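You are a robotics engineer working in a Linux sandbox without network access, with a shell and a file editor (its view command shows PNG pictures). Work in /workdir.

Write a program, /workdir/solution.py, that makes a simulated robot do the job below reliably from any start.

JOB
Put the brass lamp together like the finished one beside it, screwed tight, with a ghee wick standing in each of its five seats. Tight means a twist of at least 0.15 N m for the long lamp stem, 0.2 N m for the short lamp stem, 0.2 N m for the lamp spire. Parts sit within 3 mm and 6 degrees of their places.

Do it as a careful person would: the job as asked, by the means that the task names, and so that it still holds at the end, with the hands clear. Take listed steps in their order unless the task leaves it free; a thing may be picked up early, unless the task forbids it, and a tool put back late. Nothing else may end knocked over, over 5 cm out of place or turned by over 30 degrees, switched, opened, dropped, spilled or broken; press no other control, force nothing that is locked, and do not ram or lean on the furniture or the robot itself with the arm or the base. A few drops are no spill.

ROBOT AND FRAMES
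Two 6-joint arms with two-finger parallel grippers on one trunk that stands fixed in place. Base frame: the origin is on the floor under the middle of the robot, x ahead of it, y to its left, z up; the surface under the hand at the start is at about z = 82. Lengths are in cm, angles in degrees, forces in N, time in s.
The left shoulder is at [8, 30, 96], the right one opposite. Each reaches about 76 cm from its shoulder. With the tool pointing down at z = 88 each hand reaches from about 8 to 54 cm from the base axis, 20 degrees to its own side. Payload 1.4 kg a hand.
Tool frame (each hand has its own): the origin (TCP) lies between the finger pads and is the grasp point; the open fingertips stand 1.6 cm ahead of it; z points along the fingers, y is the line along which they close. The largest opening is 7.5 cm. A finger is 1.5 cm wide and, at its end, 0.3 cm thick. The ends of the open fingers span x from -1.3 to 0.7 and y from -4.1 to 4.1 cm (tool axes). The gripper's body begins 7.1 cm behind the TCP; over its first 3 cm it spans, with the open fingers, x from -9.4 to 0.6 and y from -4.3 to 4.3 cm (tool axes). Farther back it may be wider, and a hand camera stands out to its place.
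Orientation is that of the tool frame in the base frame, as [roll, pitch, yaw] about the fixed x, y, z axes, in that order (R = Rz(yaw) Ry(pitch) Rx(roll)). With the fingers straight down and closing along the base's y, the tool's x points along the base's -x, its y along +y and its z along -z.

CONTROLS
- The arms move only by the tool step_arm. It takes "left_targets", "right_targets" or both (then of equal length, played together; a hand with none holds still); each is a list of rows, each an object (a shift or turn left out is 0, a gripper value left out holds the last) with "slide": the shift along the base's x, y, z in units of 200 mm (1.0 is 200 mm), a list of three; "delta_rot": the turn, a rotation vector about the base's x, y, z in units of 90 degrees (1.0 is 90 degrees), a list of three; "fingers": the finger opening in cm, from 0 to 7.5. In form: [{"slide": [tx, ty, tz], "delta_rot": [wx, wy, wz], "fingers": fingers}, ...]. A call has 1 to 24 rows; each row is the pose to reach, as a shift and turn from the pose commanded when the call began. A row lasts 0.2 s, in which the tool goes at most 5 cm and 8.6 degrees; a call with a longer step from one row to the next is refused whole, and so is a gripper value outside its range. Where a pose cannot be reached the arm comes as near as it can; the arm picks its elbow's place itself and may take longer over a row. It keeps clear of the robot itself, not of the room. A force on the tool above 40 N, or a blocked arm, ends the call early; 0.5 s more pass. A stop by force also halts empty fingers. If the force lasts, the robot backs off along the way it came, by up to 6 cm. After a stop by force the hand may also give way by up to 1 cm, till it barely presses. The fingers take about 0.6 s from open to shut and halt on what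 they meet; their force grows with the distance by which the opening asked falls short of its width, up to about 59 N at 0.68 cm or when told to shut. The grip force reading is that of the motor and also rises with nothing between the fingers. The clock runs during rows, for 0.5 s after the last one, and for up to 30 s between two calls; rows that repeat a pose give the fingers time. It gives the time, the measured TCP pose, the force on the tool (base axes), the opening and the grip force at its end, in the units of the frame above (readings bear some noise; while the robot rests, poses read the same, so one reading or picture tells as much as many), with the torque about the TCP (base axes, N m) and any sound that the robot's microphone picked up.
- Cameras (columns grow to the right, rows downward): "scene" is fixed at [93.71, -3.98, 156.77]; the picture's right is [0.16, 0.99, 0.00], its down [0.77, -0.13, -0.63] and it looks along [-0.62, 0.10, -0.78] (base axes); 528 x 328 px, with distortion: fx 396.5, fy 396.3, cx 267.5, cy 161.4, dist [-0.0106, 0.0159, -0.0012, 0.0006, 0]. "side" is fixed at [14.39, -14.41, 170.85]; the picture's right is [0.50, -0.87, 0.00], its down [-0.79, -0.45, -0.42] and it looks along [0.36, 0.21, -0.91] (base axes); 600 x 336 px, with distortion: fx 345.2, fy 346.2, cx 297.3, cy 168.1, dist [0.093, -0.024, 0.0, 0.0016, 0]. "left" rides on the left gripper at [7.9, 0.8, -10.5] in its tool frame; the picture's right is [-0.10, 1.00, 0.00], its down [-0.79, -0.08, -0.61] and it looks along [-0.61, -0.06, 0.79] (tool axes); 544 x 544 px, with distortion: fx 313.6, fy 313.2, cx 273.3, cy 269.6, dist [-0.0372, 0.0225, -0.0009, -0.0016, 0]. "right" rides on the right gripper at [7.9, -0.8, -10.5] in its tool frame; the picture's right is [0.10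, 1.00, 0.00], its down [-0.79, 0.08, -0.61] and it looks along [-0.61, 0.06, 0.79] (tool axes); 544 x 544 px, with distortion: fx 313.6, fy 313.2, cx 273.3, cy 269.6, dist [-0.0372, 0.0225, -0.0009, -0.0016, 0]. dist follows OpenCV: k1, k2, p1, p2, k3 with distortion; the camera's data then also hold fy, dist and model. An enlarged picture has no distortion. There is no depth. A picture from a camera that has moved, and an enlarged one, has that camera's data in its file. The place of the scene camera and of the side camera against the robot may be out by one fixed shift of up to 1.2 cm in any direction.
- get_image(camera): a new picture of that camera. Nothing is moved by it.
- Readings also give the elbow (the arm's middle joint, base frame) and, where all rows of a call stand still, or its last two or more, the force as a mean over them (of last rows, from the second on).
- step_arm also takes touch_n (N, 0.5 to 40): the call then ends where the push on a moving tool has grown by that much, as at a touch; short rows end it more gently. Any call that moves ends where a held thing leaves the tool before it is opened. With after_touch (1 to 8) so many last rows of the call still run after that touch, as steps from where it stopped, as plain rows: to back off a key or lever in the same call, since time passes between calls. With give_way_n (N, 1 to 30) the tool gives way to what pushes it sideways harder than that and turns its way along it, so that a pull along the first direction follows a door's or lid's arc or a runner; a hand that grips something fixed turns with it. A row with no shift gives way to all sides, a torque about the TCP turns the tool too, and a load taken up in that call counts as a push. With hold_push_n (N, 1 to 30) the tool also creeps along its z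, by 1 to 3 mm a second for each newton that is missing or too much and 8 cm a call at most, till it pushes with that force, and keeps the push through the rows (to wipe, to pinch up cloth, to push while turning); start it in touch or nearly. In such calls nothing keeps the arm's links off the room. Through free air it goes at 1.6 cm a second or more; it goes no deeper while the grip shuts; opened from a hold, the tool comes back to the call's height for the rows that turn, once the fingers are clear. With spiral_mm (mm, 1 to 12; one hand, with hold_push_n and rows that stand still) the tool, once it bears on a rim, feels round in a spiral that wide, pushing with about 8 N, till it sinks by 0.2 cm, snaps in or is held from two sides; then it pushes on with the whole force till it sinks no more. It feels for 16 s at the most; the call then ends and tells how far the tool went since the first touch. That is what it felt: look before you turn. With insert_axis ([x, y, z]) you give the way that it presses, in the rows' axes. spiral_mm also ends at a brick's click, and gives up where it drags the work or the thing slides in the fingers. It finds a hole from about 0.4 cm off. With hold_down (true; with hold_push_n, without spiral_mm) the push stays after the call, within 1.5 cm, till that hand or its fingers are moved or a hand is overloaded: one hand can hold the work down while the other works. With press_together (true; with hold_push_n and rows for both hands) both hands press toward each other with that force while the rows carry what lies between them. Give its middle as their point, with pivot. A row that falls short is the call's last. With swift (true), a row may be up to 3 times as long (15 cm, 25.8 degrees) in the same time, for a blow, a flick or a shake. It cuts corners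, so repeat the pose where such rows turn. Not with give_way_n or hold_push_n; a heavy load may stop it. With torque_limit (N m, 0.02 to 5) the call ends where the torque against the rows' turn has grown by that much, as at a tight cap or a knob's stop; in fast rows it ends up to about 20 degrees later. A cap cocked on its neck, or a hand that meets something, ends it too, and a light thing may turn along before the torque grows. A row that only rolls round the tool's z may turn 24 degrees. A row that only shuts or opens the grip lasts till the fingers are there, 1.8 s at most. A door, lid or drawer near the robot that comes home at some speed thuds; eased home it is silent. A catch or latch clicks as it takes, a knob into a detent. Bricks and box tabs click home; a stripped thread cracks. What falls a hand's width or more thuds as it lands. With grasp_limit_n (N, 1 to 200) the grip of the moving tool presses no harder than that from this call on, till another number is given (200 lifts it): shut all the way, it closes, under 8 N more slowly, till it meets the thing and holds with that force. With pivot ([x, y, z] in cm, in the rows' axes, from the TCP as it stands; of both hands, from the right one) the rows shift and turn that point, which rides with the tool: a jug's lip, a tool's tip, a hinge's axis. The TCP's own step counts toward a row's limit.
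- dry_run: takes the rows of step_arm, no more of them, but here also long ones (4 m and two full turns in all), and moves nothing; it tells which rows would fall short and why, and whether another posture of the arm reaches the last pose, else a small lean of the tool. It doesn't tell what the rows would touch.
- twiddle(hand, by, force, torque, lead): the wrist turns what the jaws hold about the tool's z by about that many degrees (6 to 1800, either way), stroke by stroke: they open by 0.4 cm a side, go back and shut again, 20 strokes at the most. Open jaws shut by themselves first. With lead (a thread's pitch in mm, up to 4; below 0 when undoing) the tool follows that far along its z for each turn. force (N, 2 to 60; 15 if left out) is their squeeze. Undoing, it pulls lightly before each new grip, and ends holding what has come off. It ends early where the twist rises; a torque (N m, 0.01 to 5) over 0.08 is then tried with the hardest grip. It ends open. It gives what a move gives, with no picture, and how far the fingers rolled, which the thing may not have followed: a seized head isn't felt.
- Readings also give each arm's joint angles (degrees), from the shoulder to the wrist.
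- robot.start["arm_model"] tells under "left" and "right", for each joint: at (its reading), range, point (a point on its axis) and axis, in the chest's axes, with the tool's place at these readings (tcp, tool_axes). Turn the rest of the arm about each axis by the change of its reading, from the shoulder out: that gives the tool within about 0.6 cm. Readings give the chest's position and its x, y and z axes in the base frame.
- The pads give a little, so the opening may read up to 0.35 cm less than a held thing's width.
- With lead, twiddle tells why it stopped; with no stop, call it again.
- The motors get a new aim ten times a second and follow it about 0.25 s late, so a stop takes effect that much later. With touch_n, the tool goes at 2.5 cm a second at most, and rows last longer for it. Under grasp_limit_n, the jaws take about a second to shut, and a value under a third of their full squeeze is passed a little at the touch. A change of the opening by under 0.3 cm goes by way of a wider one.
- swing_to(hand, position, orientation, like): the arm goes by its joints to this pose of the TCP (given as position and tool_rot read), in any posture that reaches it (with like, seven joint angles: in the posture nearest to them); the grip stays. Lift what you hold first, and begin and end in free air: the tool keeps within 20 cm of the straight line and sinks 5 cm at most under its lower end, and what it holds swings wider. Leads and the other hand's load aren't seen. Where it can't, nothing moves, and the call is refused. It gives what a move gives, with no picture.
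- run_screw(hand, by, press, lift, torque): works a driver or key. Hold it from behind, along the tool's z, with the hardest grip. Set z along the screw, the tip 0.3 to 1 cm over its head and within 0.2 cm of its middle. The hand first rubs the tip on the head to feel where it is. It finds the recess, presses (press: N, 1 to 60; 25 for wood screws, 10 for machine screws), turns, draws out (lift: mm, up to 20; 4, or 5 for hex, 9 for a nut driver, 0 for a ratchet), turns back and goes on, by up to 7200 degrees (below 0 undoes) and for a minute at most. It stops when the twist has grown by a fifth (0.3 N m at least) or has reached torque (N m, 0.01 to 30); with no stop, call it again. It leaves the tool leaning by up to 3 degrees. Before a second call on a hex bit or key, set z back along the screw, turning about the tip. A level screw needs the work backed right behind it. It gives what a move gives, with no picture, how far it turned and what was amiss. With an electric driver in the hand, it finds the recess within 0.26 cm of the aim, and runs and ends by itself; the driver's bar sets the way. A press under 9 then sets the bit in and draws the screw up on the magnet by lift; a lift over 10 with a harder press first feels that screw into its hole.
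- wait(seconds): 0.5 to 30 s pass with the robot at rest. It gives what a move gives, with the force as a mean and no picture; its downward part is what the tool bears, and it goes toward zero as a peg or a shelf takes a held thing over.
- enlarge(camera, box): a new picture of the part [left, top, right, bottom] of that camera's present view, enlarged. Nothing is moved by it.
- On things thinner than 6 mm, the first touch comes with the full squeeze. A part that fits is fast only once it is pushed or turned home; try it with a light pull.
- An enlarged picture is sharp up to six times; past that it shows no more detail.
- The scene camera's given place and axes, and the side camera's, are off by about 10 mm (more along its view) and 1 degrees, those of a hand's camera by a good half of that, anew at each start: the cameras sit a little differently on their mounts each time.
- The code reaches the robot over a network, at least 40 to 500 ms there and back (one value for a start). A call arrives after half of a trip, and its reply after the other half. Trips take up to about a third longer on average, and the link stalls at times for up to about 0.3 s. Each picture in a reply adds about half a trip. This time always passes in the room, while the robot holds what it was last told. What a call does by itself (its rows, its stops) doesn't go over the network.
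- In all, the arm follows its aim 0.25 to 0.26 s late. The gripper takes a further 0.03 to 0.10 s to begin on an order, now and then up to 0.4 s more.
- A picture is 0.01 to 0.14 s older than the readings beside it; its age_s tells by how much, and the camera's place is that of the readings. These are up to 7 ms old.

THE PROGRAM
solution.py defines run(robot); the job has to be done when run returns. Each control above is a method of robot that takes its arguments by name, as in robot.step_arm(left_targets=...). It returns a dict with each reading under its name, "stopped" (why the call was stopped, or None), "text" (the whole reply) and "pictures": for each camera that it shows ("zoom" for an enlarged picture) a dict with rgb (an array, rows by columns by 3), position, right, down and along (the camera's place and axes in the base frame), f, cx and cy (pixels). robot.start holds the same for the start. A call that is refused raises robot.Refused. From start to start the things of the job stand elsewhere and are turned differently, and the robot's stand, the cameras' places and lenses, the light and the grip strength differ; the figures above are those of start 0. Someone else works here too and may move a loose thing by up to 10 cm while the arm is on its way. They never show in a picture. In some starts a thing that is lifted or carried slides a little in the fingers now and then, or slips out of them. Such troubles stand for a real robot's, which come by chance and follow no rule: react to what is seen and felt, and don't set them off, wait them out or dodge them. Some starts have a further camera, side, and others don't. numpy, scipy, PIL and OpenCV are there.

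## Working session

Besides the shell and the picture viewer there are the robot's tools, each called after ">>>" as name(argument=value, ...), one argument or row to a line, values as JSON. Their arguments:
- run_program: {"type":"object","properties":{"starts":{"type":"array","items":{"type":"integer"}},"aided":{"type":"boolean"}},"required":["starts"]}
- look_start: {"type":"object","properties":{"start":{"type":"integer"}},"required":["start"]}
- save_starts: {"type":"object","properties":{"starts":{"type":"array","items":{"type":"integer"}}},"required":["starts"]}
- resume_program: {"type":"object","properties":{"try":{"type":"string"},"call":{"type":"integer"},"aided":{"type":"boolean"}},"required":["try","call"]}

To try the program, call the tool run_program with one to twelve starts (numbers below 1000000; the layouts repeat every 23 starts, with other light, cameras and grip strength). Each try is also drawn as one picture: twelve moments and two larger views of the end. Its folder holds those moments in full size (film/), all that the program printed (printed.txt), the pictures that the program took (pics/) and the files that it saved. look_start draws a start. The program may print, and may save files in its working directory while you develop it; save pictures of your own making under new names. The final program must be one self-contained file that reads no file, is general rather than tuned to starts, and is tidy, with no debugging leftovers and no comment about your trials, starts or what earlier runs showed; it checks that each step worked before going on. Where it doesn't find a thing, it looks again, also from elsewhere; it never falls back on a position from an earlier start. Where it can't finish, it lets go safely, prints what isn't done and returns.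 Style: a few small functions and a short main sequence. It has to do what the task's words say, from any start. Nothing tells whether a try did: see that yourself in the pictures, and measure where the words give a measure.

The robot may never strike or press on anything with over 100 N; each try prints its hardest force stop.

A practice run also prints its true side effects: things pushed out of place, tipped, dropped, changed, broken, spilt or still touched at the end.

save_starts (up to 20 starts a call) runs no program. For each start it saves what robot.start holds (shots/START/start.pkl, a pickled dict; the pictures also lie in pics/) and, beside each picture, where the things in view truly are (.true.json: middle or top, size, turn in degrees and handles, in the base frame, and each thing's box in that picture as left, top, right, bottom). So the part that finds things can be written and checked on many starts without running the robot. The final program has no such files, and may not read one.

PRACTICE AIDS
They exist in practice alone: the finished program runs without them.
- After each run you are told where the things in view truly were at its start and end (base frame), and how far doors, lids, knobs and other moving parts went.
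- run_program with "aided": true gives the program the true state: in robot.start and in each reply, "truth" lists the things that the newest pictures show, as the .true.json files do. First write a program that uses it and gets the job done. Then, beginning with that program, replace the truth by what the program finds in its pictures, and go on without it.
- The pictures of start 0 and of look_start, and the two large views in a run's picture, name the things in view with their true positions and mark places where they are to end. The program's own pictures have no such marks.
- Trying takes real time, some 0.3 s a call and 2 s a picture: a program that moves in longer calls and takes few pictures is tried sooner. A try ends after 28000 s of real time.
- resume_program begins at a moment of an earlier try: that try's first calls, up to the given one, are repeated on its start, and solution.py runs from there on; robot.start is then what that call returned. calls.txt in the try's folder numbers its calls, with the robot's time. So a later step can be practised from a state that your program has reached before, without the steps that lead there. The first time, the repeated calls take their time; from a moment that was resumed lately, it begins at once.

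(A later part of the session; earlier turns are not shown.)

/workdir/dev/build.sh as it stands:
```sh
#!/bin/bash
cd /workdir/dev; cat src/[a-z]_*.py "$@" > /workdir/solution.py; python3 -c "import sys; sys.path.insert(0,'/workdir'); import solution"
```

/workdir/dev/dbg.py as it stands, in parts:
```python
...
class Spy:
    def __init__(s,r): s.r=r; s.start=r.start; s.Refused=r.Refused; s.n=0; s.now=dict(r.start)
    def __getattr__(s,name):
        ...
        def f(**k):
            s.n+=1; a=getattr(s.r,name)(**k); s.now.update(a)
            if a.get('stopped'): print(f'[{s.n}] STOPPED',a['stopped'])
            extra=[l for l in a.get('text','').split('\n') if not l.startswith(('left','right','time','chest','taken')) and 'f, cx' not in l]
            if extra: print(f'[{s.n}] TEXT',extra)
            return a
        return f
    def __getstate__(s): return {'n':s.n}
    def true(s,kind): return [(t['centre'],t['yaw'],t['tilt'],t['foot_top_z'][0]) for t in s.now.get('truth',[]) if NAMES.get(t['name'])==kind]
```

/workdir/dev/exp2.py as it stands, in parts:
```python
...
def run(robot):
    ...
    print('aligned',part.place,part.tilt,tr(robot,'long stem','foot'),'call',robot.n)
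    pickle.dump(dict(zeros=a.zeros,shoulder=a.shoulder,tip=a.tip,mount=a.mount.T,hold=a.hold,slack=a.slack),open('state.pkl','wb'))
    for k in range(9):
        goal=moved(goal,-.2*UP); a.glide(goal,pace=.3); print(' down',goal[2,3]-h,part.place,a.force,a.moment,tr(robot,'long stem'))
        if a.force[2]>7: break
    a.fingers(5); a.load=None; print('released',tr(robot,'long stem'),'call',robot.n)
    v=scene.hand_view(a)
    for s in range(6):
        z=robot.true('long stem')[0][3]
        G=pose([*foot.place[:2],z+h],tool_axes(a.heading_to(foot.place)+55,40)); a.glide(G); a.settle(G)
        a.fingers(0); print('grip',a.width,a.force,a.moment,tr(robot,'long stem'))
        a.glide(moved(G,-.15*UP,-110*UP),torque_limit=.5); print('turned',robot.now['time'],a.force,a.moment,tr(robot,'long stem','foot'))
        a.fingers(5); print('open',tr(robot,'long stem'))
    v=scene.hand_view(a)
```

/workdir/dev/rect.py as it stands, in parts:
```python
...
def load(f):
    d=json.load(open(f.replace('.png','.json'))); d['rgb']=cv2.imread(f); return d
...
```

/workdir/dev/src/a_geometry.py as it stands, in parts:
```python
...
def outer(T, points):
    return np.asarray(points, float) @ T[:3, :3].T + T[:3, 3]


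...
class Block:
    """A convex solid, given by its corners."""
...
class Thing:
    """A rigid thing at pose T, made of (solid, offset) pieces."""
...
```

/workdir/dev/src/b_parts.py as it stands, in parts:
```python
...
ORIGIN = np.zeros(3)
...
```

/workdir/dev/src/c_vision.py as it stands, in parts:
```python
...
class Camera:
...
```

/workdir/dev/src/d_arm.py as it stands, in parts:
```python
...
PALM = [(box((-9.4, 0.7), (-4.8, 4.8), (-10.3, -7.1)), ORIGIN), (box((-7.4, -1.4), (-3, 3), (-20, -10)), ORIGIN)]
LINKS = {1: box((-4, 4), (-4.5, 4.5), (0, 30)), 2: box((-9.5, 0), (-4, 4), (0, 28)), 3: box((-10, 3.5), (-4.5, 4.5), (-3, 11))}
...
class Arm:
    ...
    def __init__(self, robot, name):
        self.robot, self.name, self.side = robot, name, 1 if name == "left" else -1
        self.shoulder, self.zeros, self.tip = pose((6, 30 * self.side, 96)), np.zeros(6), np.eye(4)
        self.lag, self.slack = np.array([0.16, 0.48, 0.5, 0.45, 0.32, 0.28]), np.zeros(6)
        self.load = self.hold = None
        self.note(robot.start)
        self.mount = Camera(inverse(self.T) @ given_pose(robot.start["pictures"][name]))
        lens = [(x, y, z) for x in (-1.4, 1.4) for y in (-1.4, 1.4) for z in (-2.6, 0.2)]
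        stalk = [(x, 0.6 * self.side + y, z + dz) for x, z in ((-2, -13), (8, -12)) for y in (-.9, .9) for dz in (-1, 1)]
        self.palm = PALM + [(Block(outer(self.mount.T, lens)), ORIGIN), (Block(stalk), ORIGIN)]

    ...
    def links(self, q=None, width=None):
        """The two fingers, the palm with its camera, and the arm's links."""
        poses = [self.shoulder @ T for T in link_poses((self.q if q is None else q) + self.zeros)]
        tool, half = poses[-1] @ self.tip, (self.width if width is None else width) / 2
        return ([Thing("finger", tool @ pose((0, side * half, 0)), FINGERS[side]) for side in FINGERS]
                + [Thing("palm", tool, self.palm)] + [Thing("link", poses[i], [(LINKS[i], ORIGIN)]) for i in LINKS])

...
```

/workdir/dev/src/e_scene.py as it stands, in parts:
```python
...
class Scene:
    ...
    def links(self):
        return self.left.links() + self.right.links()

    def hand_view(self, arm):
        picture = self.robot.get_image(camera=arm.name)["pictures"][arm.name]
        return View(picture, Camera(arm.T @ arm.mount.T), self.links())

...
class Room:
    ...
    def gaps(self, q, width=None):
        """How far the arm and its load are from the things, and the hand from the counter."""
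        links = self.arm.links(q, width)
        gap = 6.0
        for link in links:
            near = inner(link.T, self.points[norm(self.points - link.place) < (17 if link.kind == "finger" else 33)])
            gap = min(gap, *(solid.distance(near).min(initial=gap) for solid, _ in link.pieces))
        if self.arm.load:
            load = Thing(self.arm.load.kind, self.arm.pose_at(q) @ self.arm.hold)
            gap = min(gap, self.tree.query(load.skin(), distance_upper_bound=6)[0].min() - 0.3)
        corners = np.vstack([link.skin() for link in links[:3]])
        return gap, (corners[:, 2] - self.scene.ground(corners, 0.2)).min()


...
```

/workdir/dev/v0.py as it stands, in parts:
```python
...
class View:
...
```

>>> run_program(
  starts=[14],
  aided=true,
)

```text
start 14: the program ran to its end; ended at 176 s after 98 calls; force stops 2, the hardest at 42 N; side effects: none; picture: runs/008_start14/film.png
truly, at the start (base frame, cm): lamp foot middle [46.4, 16.7, 84.2], turned -87.0 degrees; lamp collar middle [53.9, -14.8, 83.6], turned -3.0 degrees; oil dish middle [63.6, 2.5, 84.2], turned -97.0 degrees; ghee wick middle [42.7, 5.4, 84.5], turned 71.0 degrees; ghee wick middle [41.0, -0.4, 83.6], turned -159.0 degrees; ghee wick middle [44.0, -4.7, 84.5], turned 100.0 degrees; ghee wick middle [40.4, -9.1, 83.6], turned -13.0 degrees; ghee wick middle [47.0, -25.7, 83.6], turned -50.0 degrees; long lamp stem middle [48.2, 3.4, 87.7], turned -128.0 degrees; short lamp stem middle [60.7, 17.4, 86.3], turned -6.0 degrees; lamp spire middle [60.5, -10.2, 86.4], turned 89.0 degrees; finished brass lamp middle [58.9, 35.7, 95.1], turned -115.0 degrees; onion middle [58.0, -53.0, 85.9], turned -90.0 degrees; lamp board middle [56.5,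 -6.0, 82.4], turned -90.0 degrees; ginger root middle [51.0, -59.0, 83.4], turned -10.0 degrees; garlic bulb middle [61.0, -60.0, 84.6], turned -50.0 degrees
truly, at the end (base frame, cm): lamp foot middle [53.2, 14.0, 84.2], turned -98.0 degrees; lamp collar middle [53.9, -14.8, 83.6], turned -3.0 degrees; oil dish middle [63.6, 2.5, 84.2], turned -97.0 degrees; ghee wick middle [42.7, 5.4, 84.5], turned 71.0 degrees; ghee wick middle [41.0, -0.4, 83.6], turned -159.0 degrees; ghee wick middle [44.0, -4.7, 84.5], turned 100.0 degrees; ghee wick middle [40.4, -9.1, 83.6], turned -13.0 degrees; ghee wick middle [47.0, -25.7, 83.6], turned -50.0 degrees; long lamp stem middle [57.0, 25.4, 83.6], turned 164.0 degrees; short lamp stem middle [60.7, 17.4, 86.3], turned -6.0 degrees; lamp spire middle [60.5, -10.2, 86.4], turned 89.0 degrees; finished brass lamp middle [58.9, 35.7, 95.1], turned -115.0 degrees; lamp board middle [56.5, -6.0, 82.4], turned -90.0 degrees; right burner knob middle [81.6, 5.9, 87.3], turned to 0.0 degrees (shut 0.0, open 180.0); left store cupboard door middle [41.4, 4.4, 47.0], turned to 0.0 degrees (shut 0.0, open 108.0); right pot cupboard door middle [41.4, 35.9, 47.0], turned to 0.0 degrees (shut 0.0, open 108.0)
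truly, parts that move: right burner knob turns from 0 (shut) to 180 (open) degrees: 0 at the start, 0 to 0 on the way, 0 at the end; left store cupboard door turns from 0 (shut) to 108 (open) degrees: 0 at the start, 0 to 0 on the way, 0 at the end; lighter button slides from 0 (shut) to 14 (open) mm: -0 at the start, -0 to -0 on the way, -0 at the end; left burner knob turns from 0 (shut) to 180 (open) degrees: 0 at the start, 0 to 0 on the way, 0 at the end; right pot cupboard door turns from 0 (shut) to 108 (open) degrees: 0 at the start, 0 to 0 on the way, 0 at the end
['stops so far: 2, the hardest at 40 N']
open long stem [([57.0, 25.4, 83.6], 164.0, 97, 80.7)]
[75] TEXT ['stops so far: 2, the hardest at 40 N']
[76] TEXT ['stops so far: 2, the hardest at 40 N']
[77] TEXT ['stops so far: 2, the hardest at 40 N']
[78] TEXT ['stops so far: 2, the hardest at 40 N']
[79] TEXT ['stops so far: 2, the hardest at 40 N']
[80] TEXT ['stops so far: 2, the hardest at 40 N']
grip 0.0 [-4.1 -1.2 18.7] [-0.17 -0.12  0.04] long stem [([57.0, 25.4, 83.6], 164.0, 97, 80.7)]
[81] TEXT ['stops so far: 2, the hardest at 40 N']
turned 131.8 [-10.6   2.6  19.7] [-0.05 -0.16  0.1 ] long stem [([57.0, 25.4, 83.6], 164.0, 97, 80.7)] | foot [([52.8, 14.4, 84.2], -99.0, 0, 82.0)]
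[82] TEXT ['stops so far: 2, the hardest at 40 N']
open long stem [([57.0, 25.4, 83.6], 164.0, 97, 80.7)]
[83] TEXT ['stops so far: 2, the hardest at 40 N']
[84] TEXT ['stops so far: 2, the hardest at 40 N']
[85] TEXT ['stops so far: 2, the hardest at 40 N']
[86] TEXT ['stops so far: 2, the hardest at 40 N']
[87] TEXT ['stops so far: 2, the hardest at 40 N']
[88] TEXT ['stops so far: 2, the hardest at 40 N']
grip 0.03 [ 4.2 12.6 17.5] [ 0.22 -0.31 -0.01] long stem [([57.0, 25.4, 83.6], 164.0, 97, 80.7)]
[89] TEXT ['stops so far: 2, the hardest at 40 N']
turned 153.0 [-2.3  9.  21.6] [ 0.49 -0.35  0.17] long stem [([57.0, 25.4, 83.6], 164.0, 97, 80.7)] | foot [([53.2, 14.0, 84.2], -98.0, 0, 82.0)]
[90] TEXT ['stops so far: 2, the hardest at 40 N']
open long stem [([57.0, 25.4, 83.6], 164.0, 97, 80.7)]
[91] TEXT ['stops so far: 2, the hardest at 40 N']
[92] TEXT ['stops so far: 2, the hardest at 40 N']
[93] TEXT ['stops so far: 2, the hardest at 40 N']
[94] STOPPED stopped in row 4 (left hand): the force on the tool passed its limit at 42 N (the readings are from after the stop); the commanded pose is now the measured one
[94] TEXT ['stops so far: 3, the hardest at 42 N', 'stopped in row 4 (left hand): the force on the tool passed its limit at 42 N (the readings are from after the stop); the commanded pose is now the measured one']
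[95] TEXT ['stops so far: 3, the hardest at 42 N']
grip 0.0 [ 0.1 -1.2  2.2] [-0.07  0.07 -0.03] long stem [([57.0, 25.4, 83.6], 164.0, 97, 80.7)]
[96] TEXT ['stops so far: 3, the hardest at 42 N']
turned 174.2 [-6.2 -1.8  2.9] [ 0.02 -0.04  0.05] long stem [([57.0, 25.4, 83.6], 164.0, 97, 80.7)] | foot [([53.2, 14.0, 84.2], -98.0, 0, 82.0)]
[97] TEXT ['stops so far: 3, the hardest at 42 N']
open long stem [([57.0, 25.4, 83.6], 164.0, 97, 80.7)]
```

```bash
cd /workdir; grep -v 'stops so far' runs/008_start14/printed.txt | head -40; sed -i "s/'chest','taken')/'chest','taken','stops so far','stopped')/" dev/dbg.py
```

```text
calib 7.82458833403652 [ 0.16 -1.45 -0.15  1.81 -0.01  0.04] [ 7.31 28.75 95.04] [  8.98   1.01 -11.06] 11.139520406723022
(np.float64(1.056516944713394), 4)
part [48.2  3.4 82.9] tip (array([-0.38, -0.  ,  0.07]), array([-0.08, -0.03,  0.01]))
at (array([-0.05,  0.05, -0.01]), array([-0.  ,  0.11, -0.11]))
grip 3.28 52.9 long stem [([48.2, 3.3, 87.7], -124.0, 0, 82.9)]
lifted [-2.1  2.1 -6.7] long stem [([47.0, 4.0, 89.3], -123.0, 6, 84.3)] [46.48  4.45 84.9 ]
held [46.5  16.73 87.17] 0.45350193739449557 long stem [([47.1, 18.7, 91.6], -53.0, 14, 86.4)] | foot [([46.4, 16.7, 84.2], -87.0, 0, 82.0)]
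held [46.5  16.7  86.66] 0.08801505249959199 long stem [([47.1, 18.7, 91.1], -53.0, 14, 85.9)] | foot [([46.4, 16.7, 84.2], -87.0, 0, 82.0)]
aligned [46.43 16.77 86.91] 0.07533683833902435 long stem [([47.0, 18.8, 91.3], -52.0, 15, 86.1)] | foot [([46.4, 16.7, 84.2], -87.0, 0, 82.0)] call 39
 down 86.49544086755262 [46.46 16.62 86.86] [ 4.1 -2.6 -2.4] [0.   0.18 0.  ] long stem [([47.1, 18.8, 91.3], -52.0, 15, 86.1)]
 down 86.29544086755261 [46.47 16.71 86.5 ] [ 1.8 -1.8 -2.1] [-0.05  0.12  0.04] long stem [([47.1, 18.8, 91.0], -52.0, 15, 85.7)]
 down 86.09544086755261 [46.45 16.66 86.5 ] [-1.4  0.2 -2. ] [-0.05  0.15  0.01] long stem [([47.0, 18.8, 91.0], -52.0, 15, 85.7)]
 down 85.89544086755261 [46.59 16.66 86.43] [-1.   0.5  1.5] [ 0.03  0.19 -0.03] long stem [([47.2, 18.8, 91.0], -52.0, 15, 85.7)]
[44] STOPPED stopped in row 1 (left hand): the held thing left the tool; the commanded pose is now the measured one
[44] TEXT ['stopped in row 1 (left hand): the held thing left the tool; the commanded pose is now the measured one']
 down 85.6954408675526 [47.11 16.36 86.17] [ 1.6 -1.  -0.3] [-0.01 -0.02  0.03] long stem [([57.1, 25.2, 83.6], 157.0, 96, 80.7)]
 down 85.4954408675526 [46.13 16.88 85.35] [-4.5  2.8 -0.1] [ 0.04 -0.08 -0.01] long stem [([57.0, 25.4, 83.6], 164.0, 97, 80.7)]
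 down 85.2954408675526 [46.34 16.79 85.4 ] [-1.9  0.3  0.2] [ 0.06 -0.01  0.05] long stem [([57.0, 25.4, 83.6], 164.0, 97, 80.7)]
 down 85.0954408675526 [46.53 16.67 85.3 ] [-4.1  2.7 -0.2] [ 0.06 -0.06  0.04] long stem [([57.0, 25.4, 83.6], 164.0, 97, 80.7)]
 down 84.8954408675526 [46.33 16.72 84.91] [ 1.4 -2.3  1.8] [0.08 0.04 0.04] long stem [([57.0, 25.4, 83.6], 164.0, 97, 80.7)]
released long stem [([57.0, 25.4, 83.6], 164.0, 97, 80.7)] call 49
[55] STOPPED stopped in row 3 (left hand): the arm was blocked (hand on something outside); the commanded pose is now the measured one
grip 0.0 [-1.1  0.6  0.6] [ 0.02 -0.14  0.1 ] long stem [([57.0, 25.4, 83.6], 164.0, 97, 80.7)]
turned 78.9 [-1.9 -0.1  2.4] [-0.05 -0.09  0.03] long stem [([57.0, 25.4, 83.6], 164.0, 97, 80.7)] | foot [([50.8, 14.7, 84.2], -87.0, 0, 82.0)]
open long stem [([57.0, 25.4, 83.6], 164.0, 97, 80.7)]
[64] STOPPED stopped in row 1 (left hand): the force on the tool passed its limit at 40 N (the readings are from after the stop); the commanded pose is now the measured one
grip 1.36 [ 0.8 -1.6  0.9] [ 0.06 -0.07  0.  ] long stem [([57.0, 25.4, 83.6], 164.0, 97, 80.7)]
turned 96.1 [-4.6 -1.5  1.7] [ 0.02 -0.07  0.08] long stem [([57.0, 25.4, 83.6], 164.0, 97, 80.7)] | foot [([52.5, 14.4, 84.2], -97.0, 0, 82.0)]
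open long stem [([57.0, 25.4, 83.6], 164.0, 97, 80.7)]
grip 0.0 [-0.4 -0.3 11.5] [ 0.03  0.02 -0.05] long stem [([57.0, 25.4, 83.6], 164.0, 97, 80.7)]
turned 113.0 [-7.1  2.1 11.4] [ 0.08 -0.1   0.09] long stem [([57.0, 25.4, 83.6], 164.0, 97, 80.7)] | foot [([52.8, 14.4, 84.2], -99.0, 0, 82.0)]
open long stem [([57.0, 25.4, 83.6], 164.0, 97, 80.7)]
grip 0.0 [-4.1 -1.2 18.7] [-0.17 -0.12  0.04] long stem [([57.0, 25.4, 83.6], 164.0, 97, 80.7)]
turned 131.8 [-10.6   2.6  19.7] [-0.05 -0.16  0.1 ] long stem [([57.0, 25.4, 83.6], 164.0, 97, 80.7)] | foot [([52.8, 14.4, 84.2], -99.0, 0, 82.0)]
open long stem [([57.0, 25.4, 83.6], 164.0, 97, 80.7)]
grip 0.03 [ 4.2 12.6 17.5] [ 0.22 -0.31 -0.01] long stem [([57.0, 25.4, 83.6], 164.0, 97, 80.7)]
turned 153.0 [-2.3  9.  21.6] [ 0.49 -0.35  0.17] long stem [([57.0, 25.4, 83.6], 164.0, 97, 80.7)] | foot [([53.2, 14.0, 84.2], -98.0, 0, 82.0)]
open long stem [([57.0, 25.4, 83.6], 164.0, 97, 80.7)]
[94] STOPPED stopped in row 4 (left hand): the force on the tool passed its limit at 42 N (the readings are from after the stop); the commanded pose is now the measured one
grip 0.0 [ 0.1 -1.2  2.2] [-0.07  0.07 -0.03] long stem [([57.0, 25.4, 83.6], 164.0, 97, 80.7)]
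```

View /workdir/runs/008_start14/m.png

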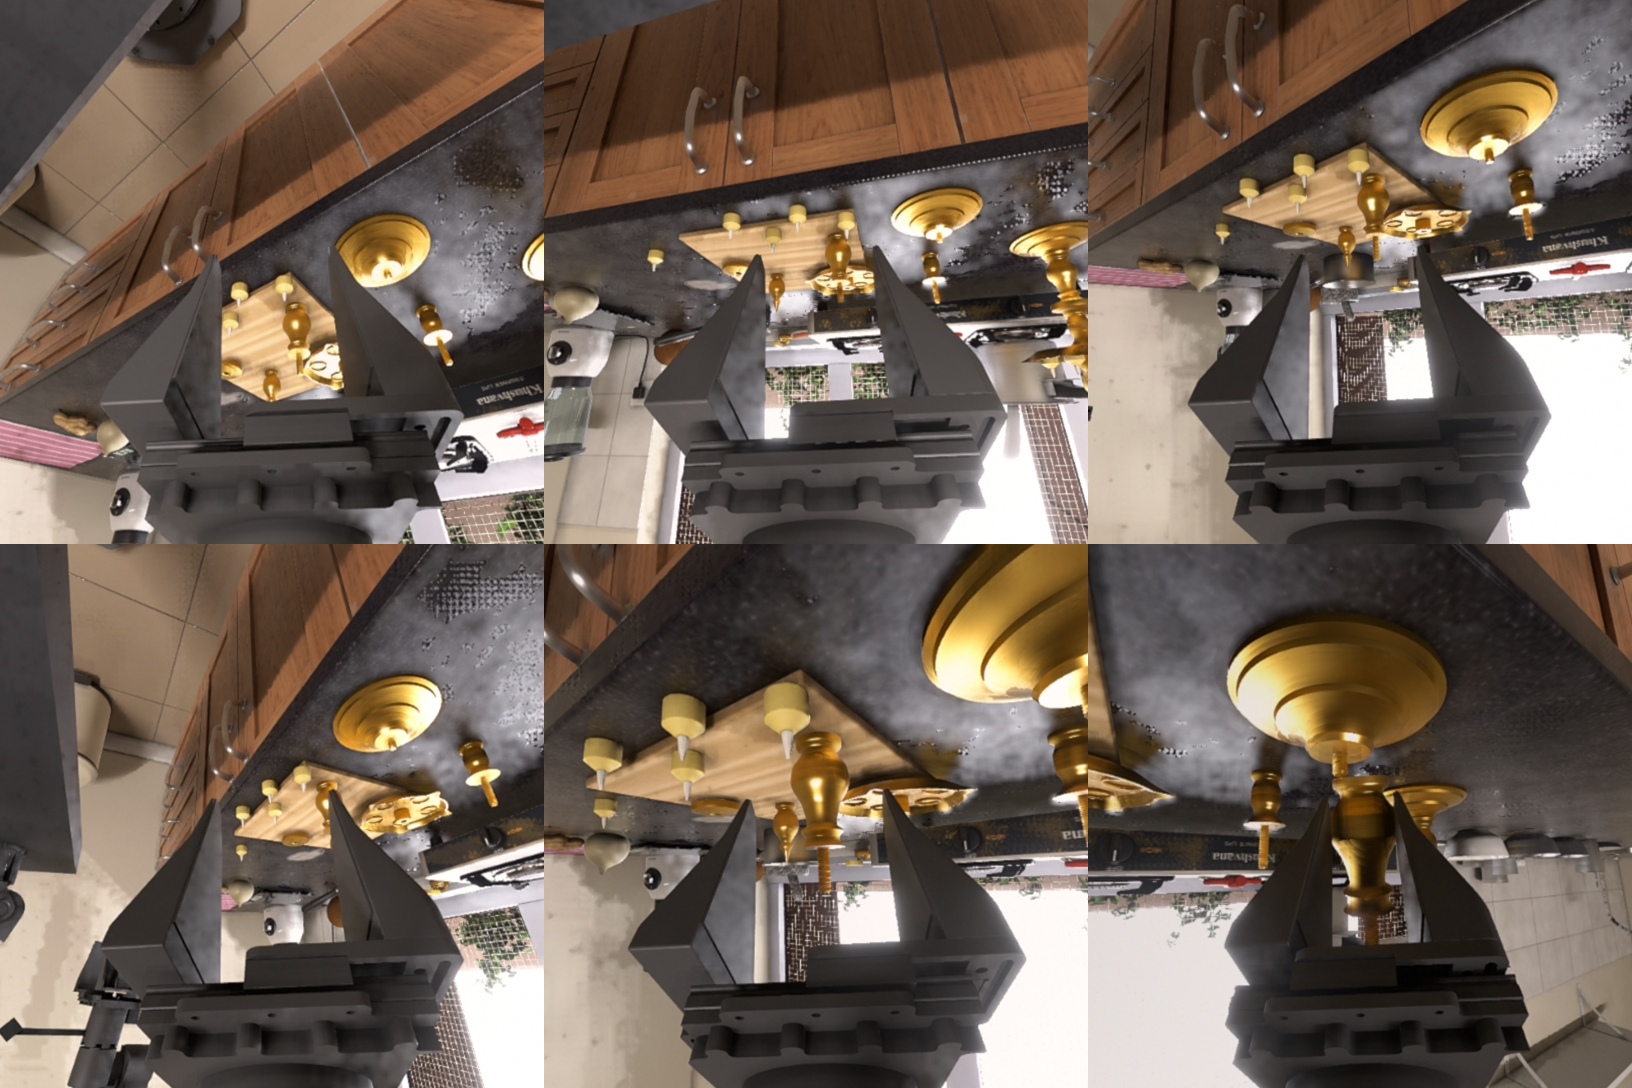

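```bash
cd /workdir/dev; python3 - <<'E'
p='src/d_arm.py'; s=open(p).read()
s=s.replace("self.palm = PALM + [(Block(outer(self.mount.T, lens)), ORIGIN), (Block(stalk), ORIGIN)]","self.housing = [(Block(outer(self.mount.T, lens)), ORIGIN), (Block(stalk), ORIGIN)]")
s=s.replace('''                + [Thing("palm", tool, self.palm)] + [Thing("link", poses[i], [(LINKS[i], ORIGIN)]) for i in LINKS])''','''                + [Thing("palm", tool, PALM), Thing("camera", tool, self.housing)]
                + [Thing("link", poses[i], [(LINKS[i], ORIGIN)]) for i in LINKS])''')
s=s.replace("The two fingers, the palm with its camera, and","The two fingers, the palm, the camera and")
open(p,'w').write(s)
p='src/e_scene.py'; s=open(p).read()
s=s.replace("links[:3]","links[:4]").replace("return View(picture, Camera(arm.T @ arm.mount.T), self.links())",'return View(picture, Camera(arm.T @ arm.mount.T), [link for link in self.links() if link.kind != "camera"])')
open(p,'w').write(s)
p='dbg.py'; s=open(p).read()
s=s.replace("s.now=dict(r.start)","s.now=dict(r.start); s.f=None if hasattr(r,'replay') else open('rec.pkl','wb'); s.rec('start',{},r.start)")
s=s.replace("s.now.update(a)\n","s.now.update(a); s.rec(name,k,a)\n")
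s=s.replace("    def __getstate__",'''    def rec(s,name,k,a):
        if s.f:
            a=dict(a); a['pictures']={c:{**p,'rgb':cv2.imencode('.png',p['rgb'])[1]} for c,p in (a.get('pictures') or {}).items()}
            pickle.dump((name,k,a),s.f); s.f.flush()
    def __getstate__''')
s+='''
def load_rec(f):
    out=[]; f=open(f,'rb')
    while 1:
        try: n,k,a=pickle.load(f)
        except EOFError: return out
        for p in a['pictures'].values(): p['rgb']=cv2.imdecode(p['rgb'],1)
        out.append((n,k,a))
class End(BaseException): pass
class Replay:
    replay=True
    class Refused(Exception): pass
    def __init__(s,run): s.log=load_rec(f'/workdir/runs/{run}/rec.pkl'); s.start=s.log[0][2]; s.i=0
    def __getattr__(s,name):
        def f(**k):
            s.i+=1
            if s.i>=len(s.log) or s.log[s.i][0]!=name: raise End(f'diverged at {s.i}')
            return s.log[s.i][2]
        return f
'''
s=s.replace("hasattr(r,'replay')","type(r).__name__=='Replay'")
open(p,'w').write(s)
p='exp2.py'; s=open(p).read()
s=s.replace("        z=robot.true('long stem')[0][3]\n","        z=robot.true('long stem')[0][3]\n        if z<84.5: return\n")
open(p,'w').write(s)
E
./build.sh dbg.py exp2.py
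```

```text
(no output)
```

>>> run_program(
  starts=[14],
  aided=true,
)

```text
start 14: the program ran to its end; ended at 163 s after 94 calls; force stops 0; side effects: none; picture: runs/009_start14/film.png
truly, at the start (base frame, cm): lamp foot middle [46.4, 16.7, 84.2], turned -87.0 degrees; lamp collar middle [53.9, -14.8, 83.6], turned -3.0 degrees; oil dish middle [63.6, 2.5, 84.2], turned -97.0 degrees; ghee wick middle [42.7, 5.4, 84.5], turned 71.0 degrees; ghee wick middle [41.0, -0.4, 83.6], turned -159.0 degrees; ghee wick middle [44.0, -4.7, 84.5], turned 100.0 degrees; ghee wick middle [40.4, -9.1, 83.6], turned -13.0 degrees; ghee wick middle [47.0, -25.7, 83.6], turned -50.0 degrees; long lamp stem middle [48.2, 3.4, 87.7], turned -128.0 degrees; short lamp stem middle [60.7, 17.4, 86.3], turned -6.0 degrees; lamp spire middle [60.5, -10.2, 86.4], turned 89.0 degrees; finished brass lamp middle [58.9, 35.7, 95.1], turned -115.0 degrees; onion middle [58.0, -53.0, 85.9], turned -90.0 degrees; lamp board middle [56.5, -6.0, 82.4], turned -90.0 degrees; ginger root middle [51.0, -59.0, 83.4], turned -10.0 degrees; garlic bulb middle [61.0, -60.0, 84.6], turned -50.0 degrees
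truly, at the end (base frame, cm): lamp foot middle [46.7, 16.7, 84.2], turned -88.0 degrees; lamp collar middle [53.9, -14.8, 83.6], turned -3.0 degrees; oil dish middle [63.6, 2.5, 84.2], turned -98.0 degrees; ghee wick middle [42.7, 5.4, 84.5], turned 71.0 degrees; ghee wick middle [41.0, -0.4, 83.6], turned -159.0 degrees; ghee wick middle [44.0, -4.7, 84.5], turned 100.0 degrees; ghee wick middle [40.4, -9.1, 83.6], turned -13.0 degrees; ghee wick middle [47.0, -25.7, 83.6], turned -50.0 degrees; long lamp stem middle [46.7, 16.7, 90.4], turned -1.0 degrees; short lamp stem middle [60.7, 17.4, 86.3], turned -6.0 degrees; lamp spire middle [60.5, -10.2, 86.4], turned 89.0 degrees; finished brass lamp middle [58.9, 35.7, 95.1], turned -115.0 degrees; lamp board middle [56.5, -6.0, 82.4], turned -90.0 degrees; right burner knob middle [81.6, 5.9, 87.3], turned to 0.0 degrees (shut 0.0, open 180.0); lighter button middle [86.7, 21.8, 91.6], slid to -0.0 (shut 0.0, open 1.4); ginger root middle [51.0, -59.0, 83.4], turned -10.0 degrees
truly, parts that move: right burner knob turns from 0 (shut) to 180 (open) degrees: 0 at the start, 0 to 0 on the way, 0 at the end; left store cupboard door turns from 0 (shut) to 108 (open) degrees: 0 at the start, 0 to 0 on the way, 0 at the end; lighter button slides from 0 (shut) to 14 (open) mm: -0 at the start, -0 to -0 on the way, -0 at the end
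, -60.0, 0, 86.2)]
 down 85.91886150175718 [46.4  16.68 85.89] [ 0.2  0.5 -1.5] [ 0.08  0.1  -0.04] long stem [([46.4, 16.7, 90.8], -60.0, 0, 86.0)]
 down 85.71886150175717 [46.39 16.82 85.69] [ 0.6 -0.7  1. ] [-0.05  0.13 -0.04] long stem [([46.4, 16.7, 90.7], -60.0, 0, 85.8)]
 down 85.51886150175717 [46.38 16.76 85.69] [-0.2 -2.2  3. ] [-0.1   0.17 -0.01] long stem [([46.4, 16.7, 90.7], -60.0, 0, 85.8)]
 down 85.31886150175717 [46.38 16.74 85.68] [-1.5 -0.4  4.1] [-0.22  0.12  0.03] long stem [([46.4, 16.7, 90.7], -60.0, 0, 85.8)]
 down 85.11886150175717 [46.39 16.73 85.64] [-0.6 -2.4  7.7] [-0.27  0.09 -0.01] long stem [([46.4, 16.7, 90.7], -60.0, 0, 85.8)]
released long stem [([46.4, 16.7, 90.7], -60.0, 0, 85.8)] call 49
grip 3.61 [-0.9  1.9  0.1] [ 0.04 -0.19  0.05] long stem [([46.4, 16.7, 90.7], -61.0, 0, 85.8)]
turned 79.3 [-4.4 -0.2 -0.7] [ 0.17 -0.42  0.14] long stem [([46.7, 16.7, 90.8], -171.0, 2, 85.9)] | foot [([46.5, 16.7, 84.4], -87.0, 2, 82.0)]
open long stem [([46.5, 16.7, 90.6], -172.0, 0, 85.8)]
grip 3.69 [ 2.8 -3.4  0.5] [0.15 0.03 0.03] long stem [([46.5, 16.7, 90.6], -172.0, 0, 85.8)]
turned 94.5 [-10.3   0.9   1.4] [ 0.11 -0.16  0.1 ] long stem [([46.5, 16.7, 90.6], 79.0, 0, 85.7)] | foot [([46.5, 16.7, 84.2], -88.0, 0, 82.0)]
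open long stem [([46.5, 16.7, 90.6], 79.0, 0, 85.7)]
grip 3.62 [ 4.7 -4.3  0.9] [0.08 0.22 0.09] long stem [([46.5, 16.7, 90.6], 79.0, 0, 85.7)]
turned 111.9 [-7.6  0.5 -0.9] [ 0.13 -0.43  0.14] long stem [([46.5, 16.7, 90.5], -31.0, 0, 85.7)] | foot [([46.5, 16.7, 84.2], -88.0, 0, 82.0)]
open long stem [([46.5, 16.7, 90.5], -31.0, 0, 85.7)]
grip 3.68 [-2.6  0.8  1.1] [-0.02 -0.11  0.01] long stem [([46.5, 16.7, 90.5], -31.0, 0, 85.7)]
turned 126.0 [-6.5  0.2  0.5] [ 0.21 -0.52  0.13] long stem [([46.8, 16.6, 90.5], -142.0, 0, 85.6)] | foot [([46.8, 16.6, 84.2], -88.0, 0, 82.0)]
open long stem [([46.8, 16.5, 90.5], -142.0, 0, 85.6)]
grip 3.73 [ 0.7 -1.2  0.1] [ 0.02 -0.01 -0.05] long stem [([46.7, 16.6, 90.5], -142.0, 0, 85.6)]
turned 143.3 [-5.6 -0.8  0.5] [-0.01  0.24  0.08] long stem [([46.7, 16.6, 90.4], 110.0, 0, 85.6)] | foot [([46.7, 16.6, 84.2], -88.0, 0, 82.0)]
open long stem [([46.7, 16.6, 90.4], 110.0, 0, 85.6)]
grip 3.61 [ 3.6 -2.9  0. ] [-0.03 -0.06 -0.06] long stem [([46.7, 16.7, 90.4], 110.0, 0, 85.6)]
turned 160.5 [-7.8 -0.6 -0.2] [ 0.14 -0.4   0.1 ] long stem [([46.7, 16.7, 90.4], 0.0, 0, 85.6)] | foot [([46.7, 16.7, 84.2], -88.0, 0, 82.0)]
open long stem [([46.7, 16.7, 90.4], -1.0, 0, 85.5)]
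```

```bash
cd /workdir; head -14 runs/009_start14/printed.txt
```

```text
calib 1.1271374263170486 [ 0.31  0.08  0.39 -2.47 -0.08 -1.23] [ 4.79 30.01 96.17] [  8.97   0.95 -11.05] 15.780325651168823
(np.float64(1.056516944713394), 4)
part [48.15  3.44 82.9 ] tip (array([ 0.08, -0.02,  0.03]), array([-0.17, -0.21,  0.01]))
at (array([-0.22,  0.02, -0.16]), array([-0.2 ,  0.45, -0.28]))
grip 3.64 52.9 long stem [([48.2, 3.4, 87.7], -128.0, 0, 82.9)]
lifted [ 3.3 -3.2 -6.5] long stem [([46.9, 4.2, 89.5], -128.0, 6, 84.5)] [46.46  4.49 84.81]
held [46.43 16.3  87.06] 1.010764974315037 long stem [([46.3, 16.1, 92.0], -60.0, 1, 87.1)] | foot [([46.4, 16.7, 84.2], -87.0, 0, 82.0)]
held [46.48 16.57 86.75] 0.6009063011985605 long stem [([46.4, 16.4, 91.6], -60.0, 0, 86.7)] | foot [([46.4, 16.7, 84.2], -87.0, 0, 82.0)]
aligned [46.43 16.64 86.72] 0.11816666919150134 long stem [([46.4, 16.6, 91.6], -60.0, 0, 86.7)] | foot [([46.4, 16.7, 84.2], -87.0, 0, 82.0)] call 39
 down 86.71886150175719 [46.48 16.62 86.66] [ 2.8 -1.4 -4.3] [-0.04  0.    0.03] long stem [([46.5, 16.6, 91.6], -60.0, 0, 86.7)]
 down 86.51886150175719 [46.26 16.78 86.26] [ 1.  -1.6 -3.2] [-0.02  0.1  -0.05] long stem [([46.3, 16.7, 91.2], -60.0, 0, 86.3)]
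 down 86.31886150175718 [46.4  16.69 86.31] [-2.8  2.1 -4.1] [-0.02  0.02 -0.01] long stem [([46.4, 16.6, 91.2], -60.0, 0, 86.4)]
 down 86.11886150175718 [46.48 16.78 86.14] [-4.8  2.4 -2.9] [ 0.03 -0.09  0.  ] long stem [([46.4, 16.7, 91.1], -60.0, 0, 86.2)]
 down 85.91886150175718 [46.4  16.68 85.89] [ 0.2  0.5 -1.5] [ 0.08  0.1  -0.04] long stem [([46.4, 16.7, 90.8], -60.0, 0, 86.0)]
```

View /workdir/runs/009_start14/m.png

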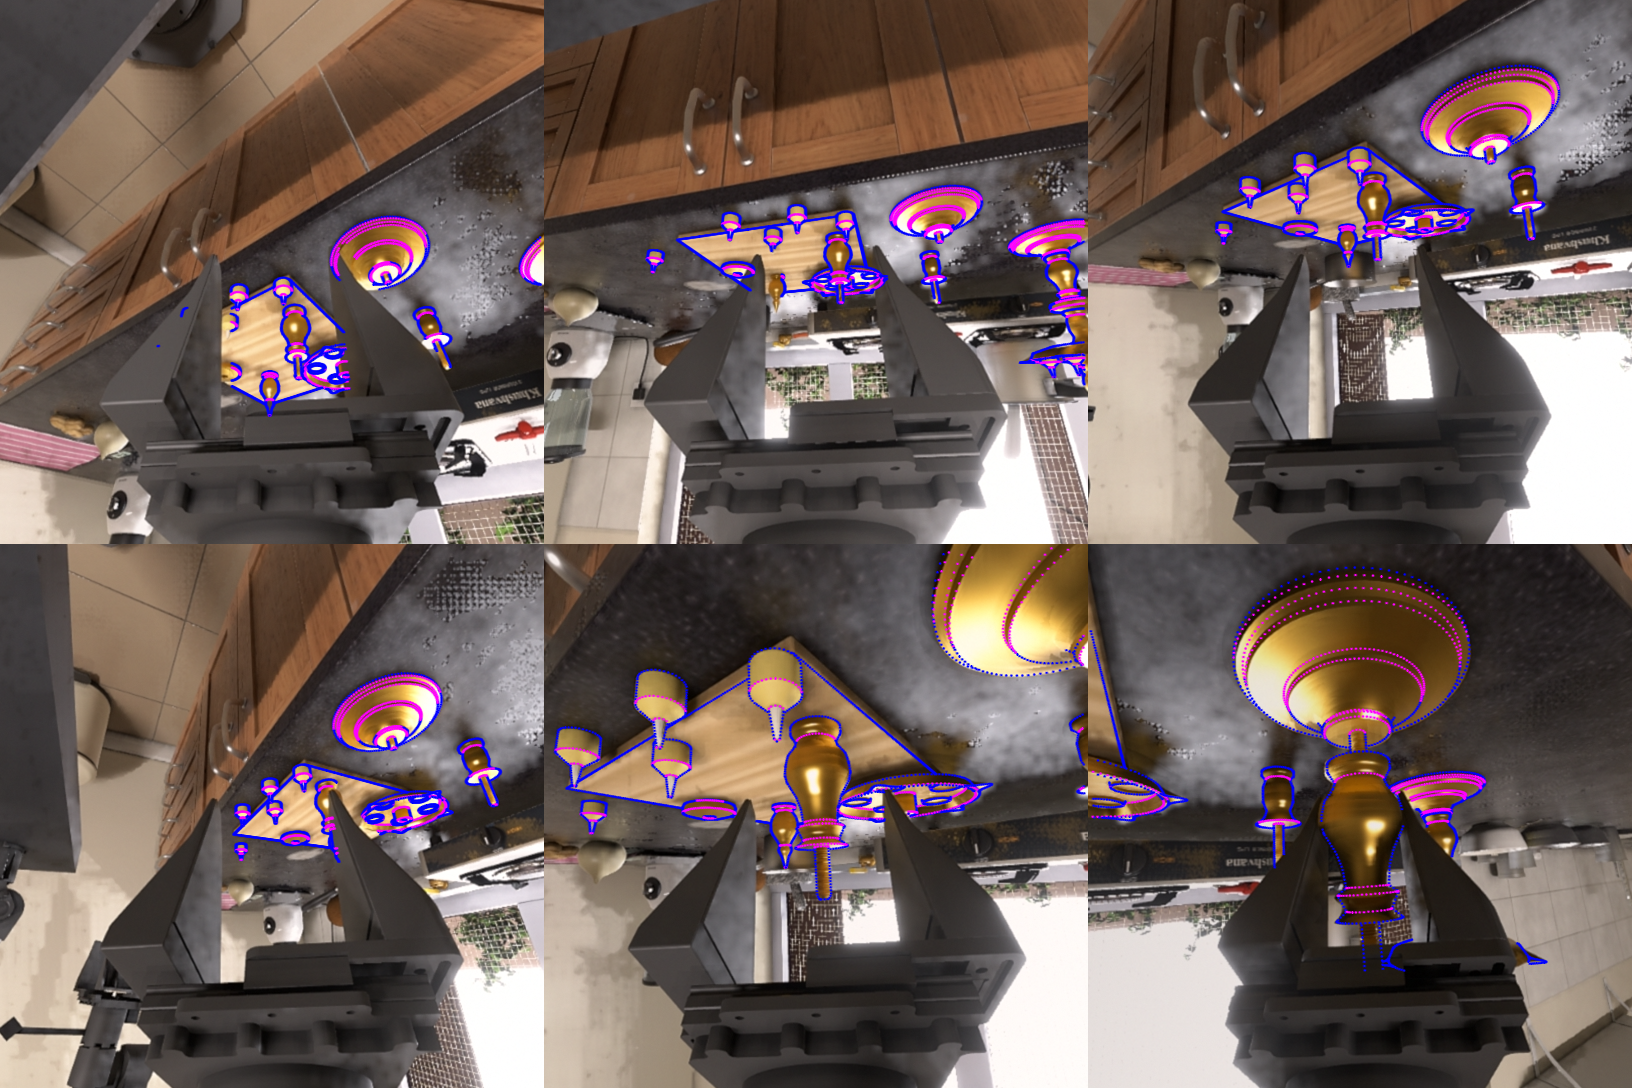

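```bash
cd /workdir; cat > /tmp/a.py <<'E'
from solution import *
L=load_rec('runs/009_start14/rec.pkl')
for i,(n,k,a) in enumerate(L[:60]):
    if n=='step_arm' and 'left_targets' in k:
        r=k['left_targets']; print(i,a['time'],len(r),np.array(r[-1]['slide'])*20,np.array(r[-1]['delta_rot'])*90,r[-1].get('fingers'),a['left_position'],a['left_joint angles'],a['left_contact_force'])
print(L[21][2]['text'])
E
PYTHONPATH=. python3 /tmp/a.py
```

```text
Traceback (most recent call last):
  File "/tmp/a.py", line 1, in <module>
    from solution import *
  File "/workdir/solution.py", line 5, in <module>
    import cv2
ModuleNotFoundError: No module named 'cv2'
```

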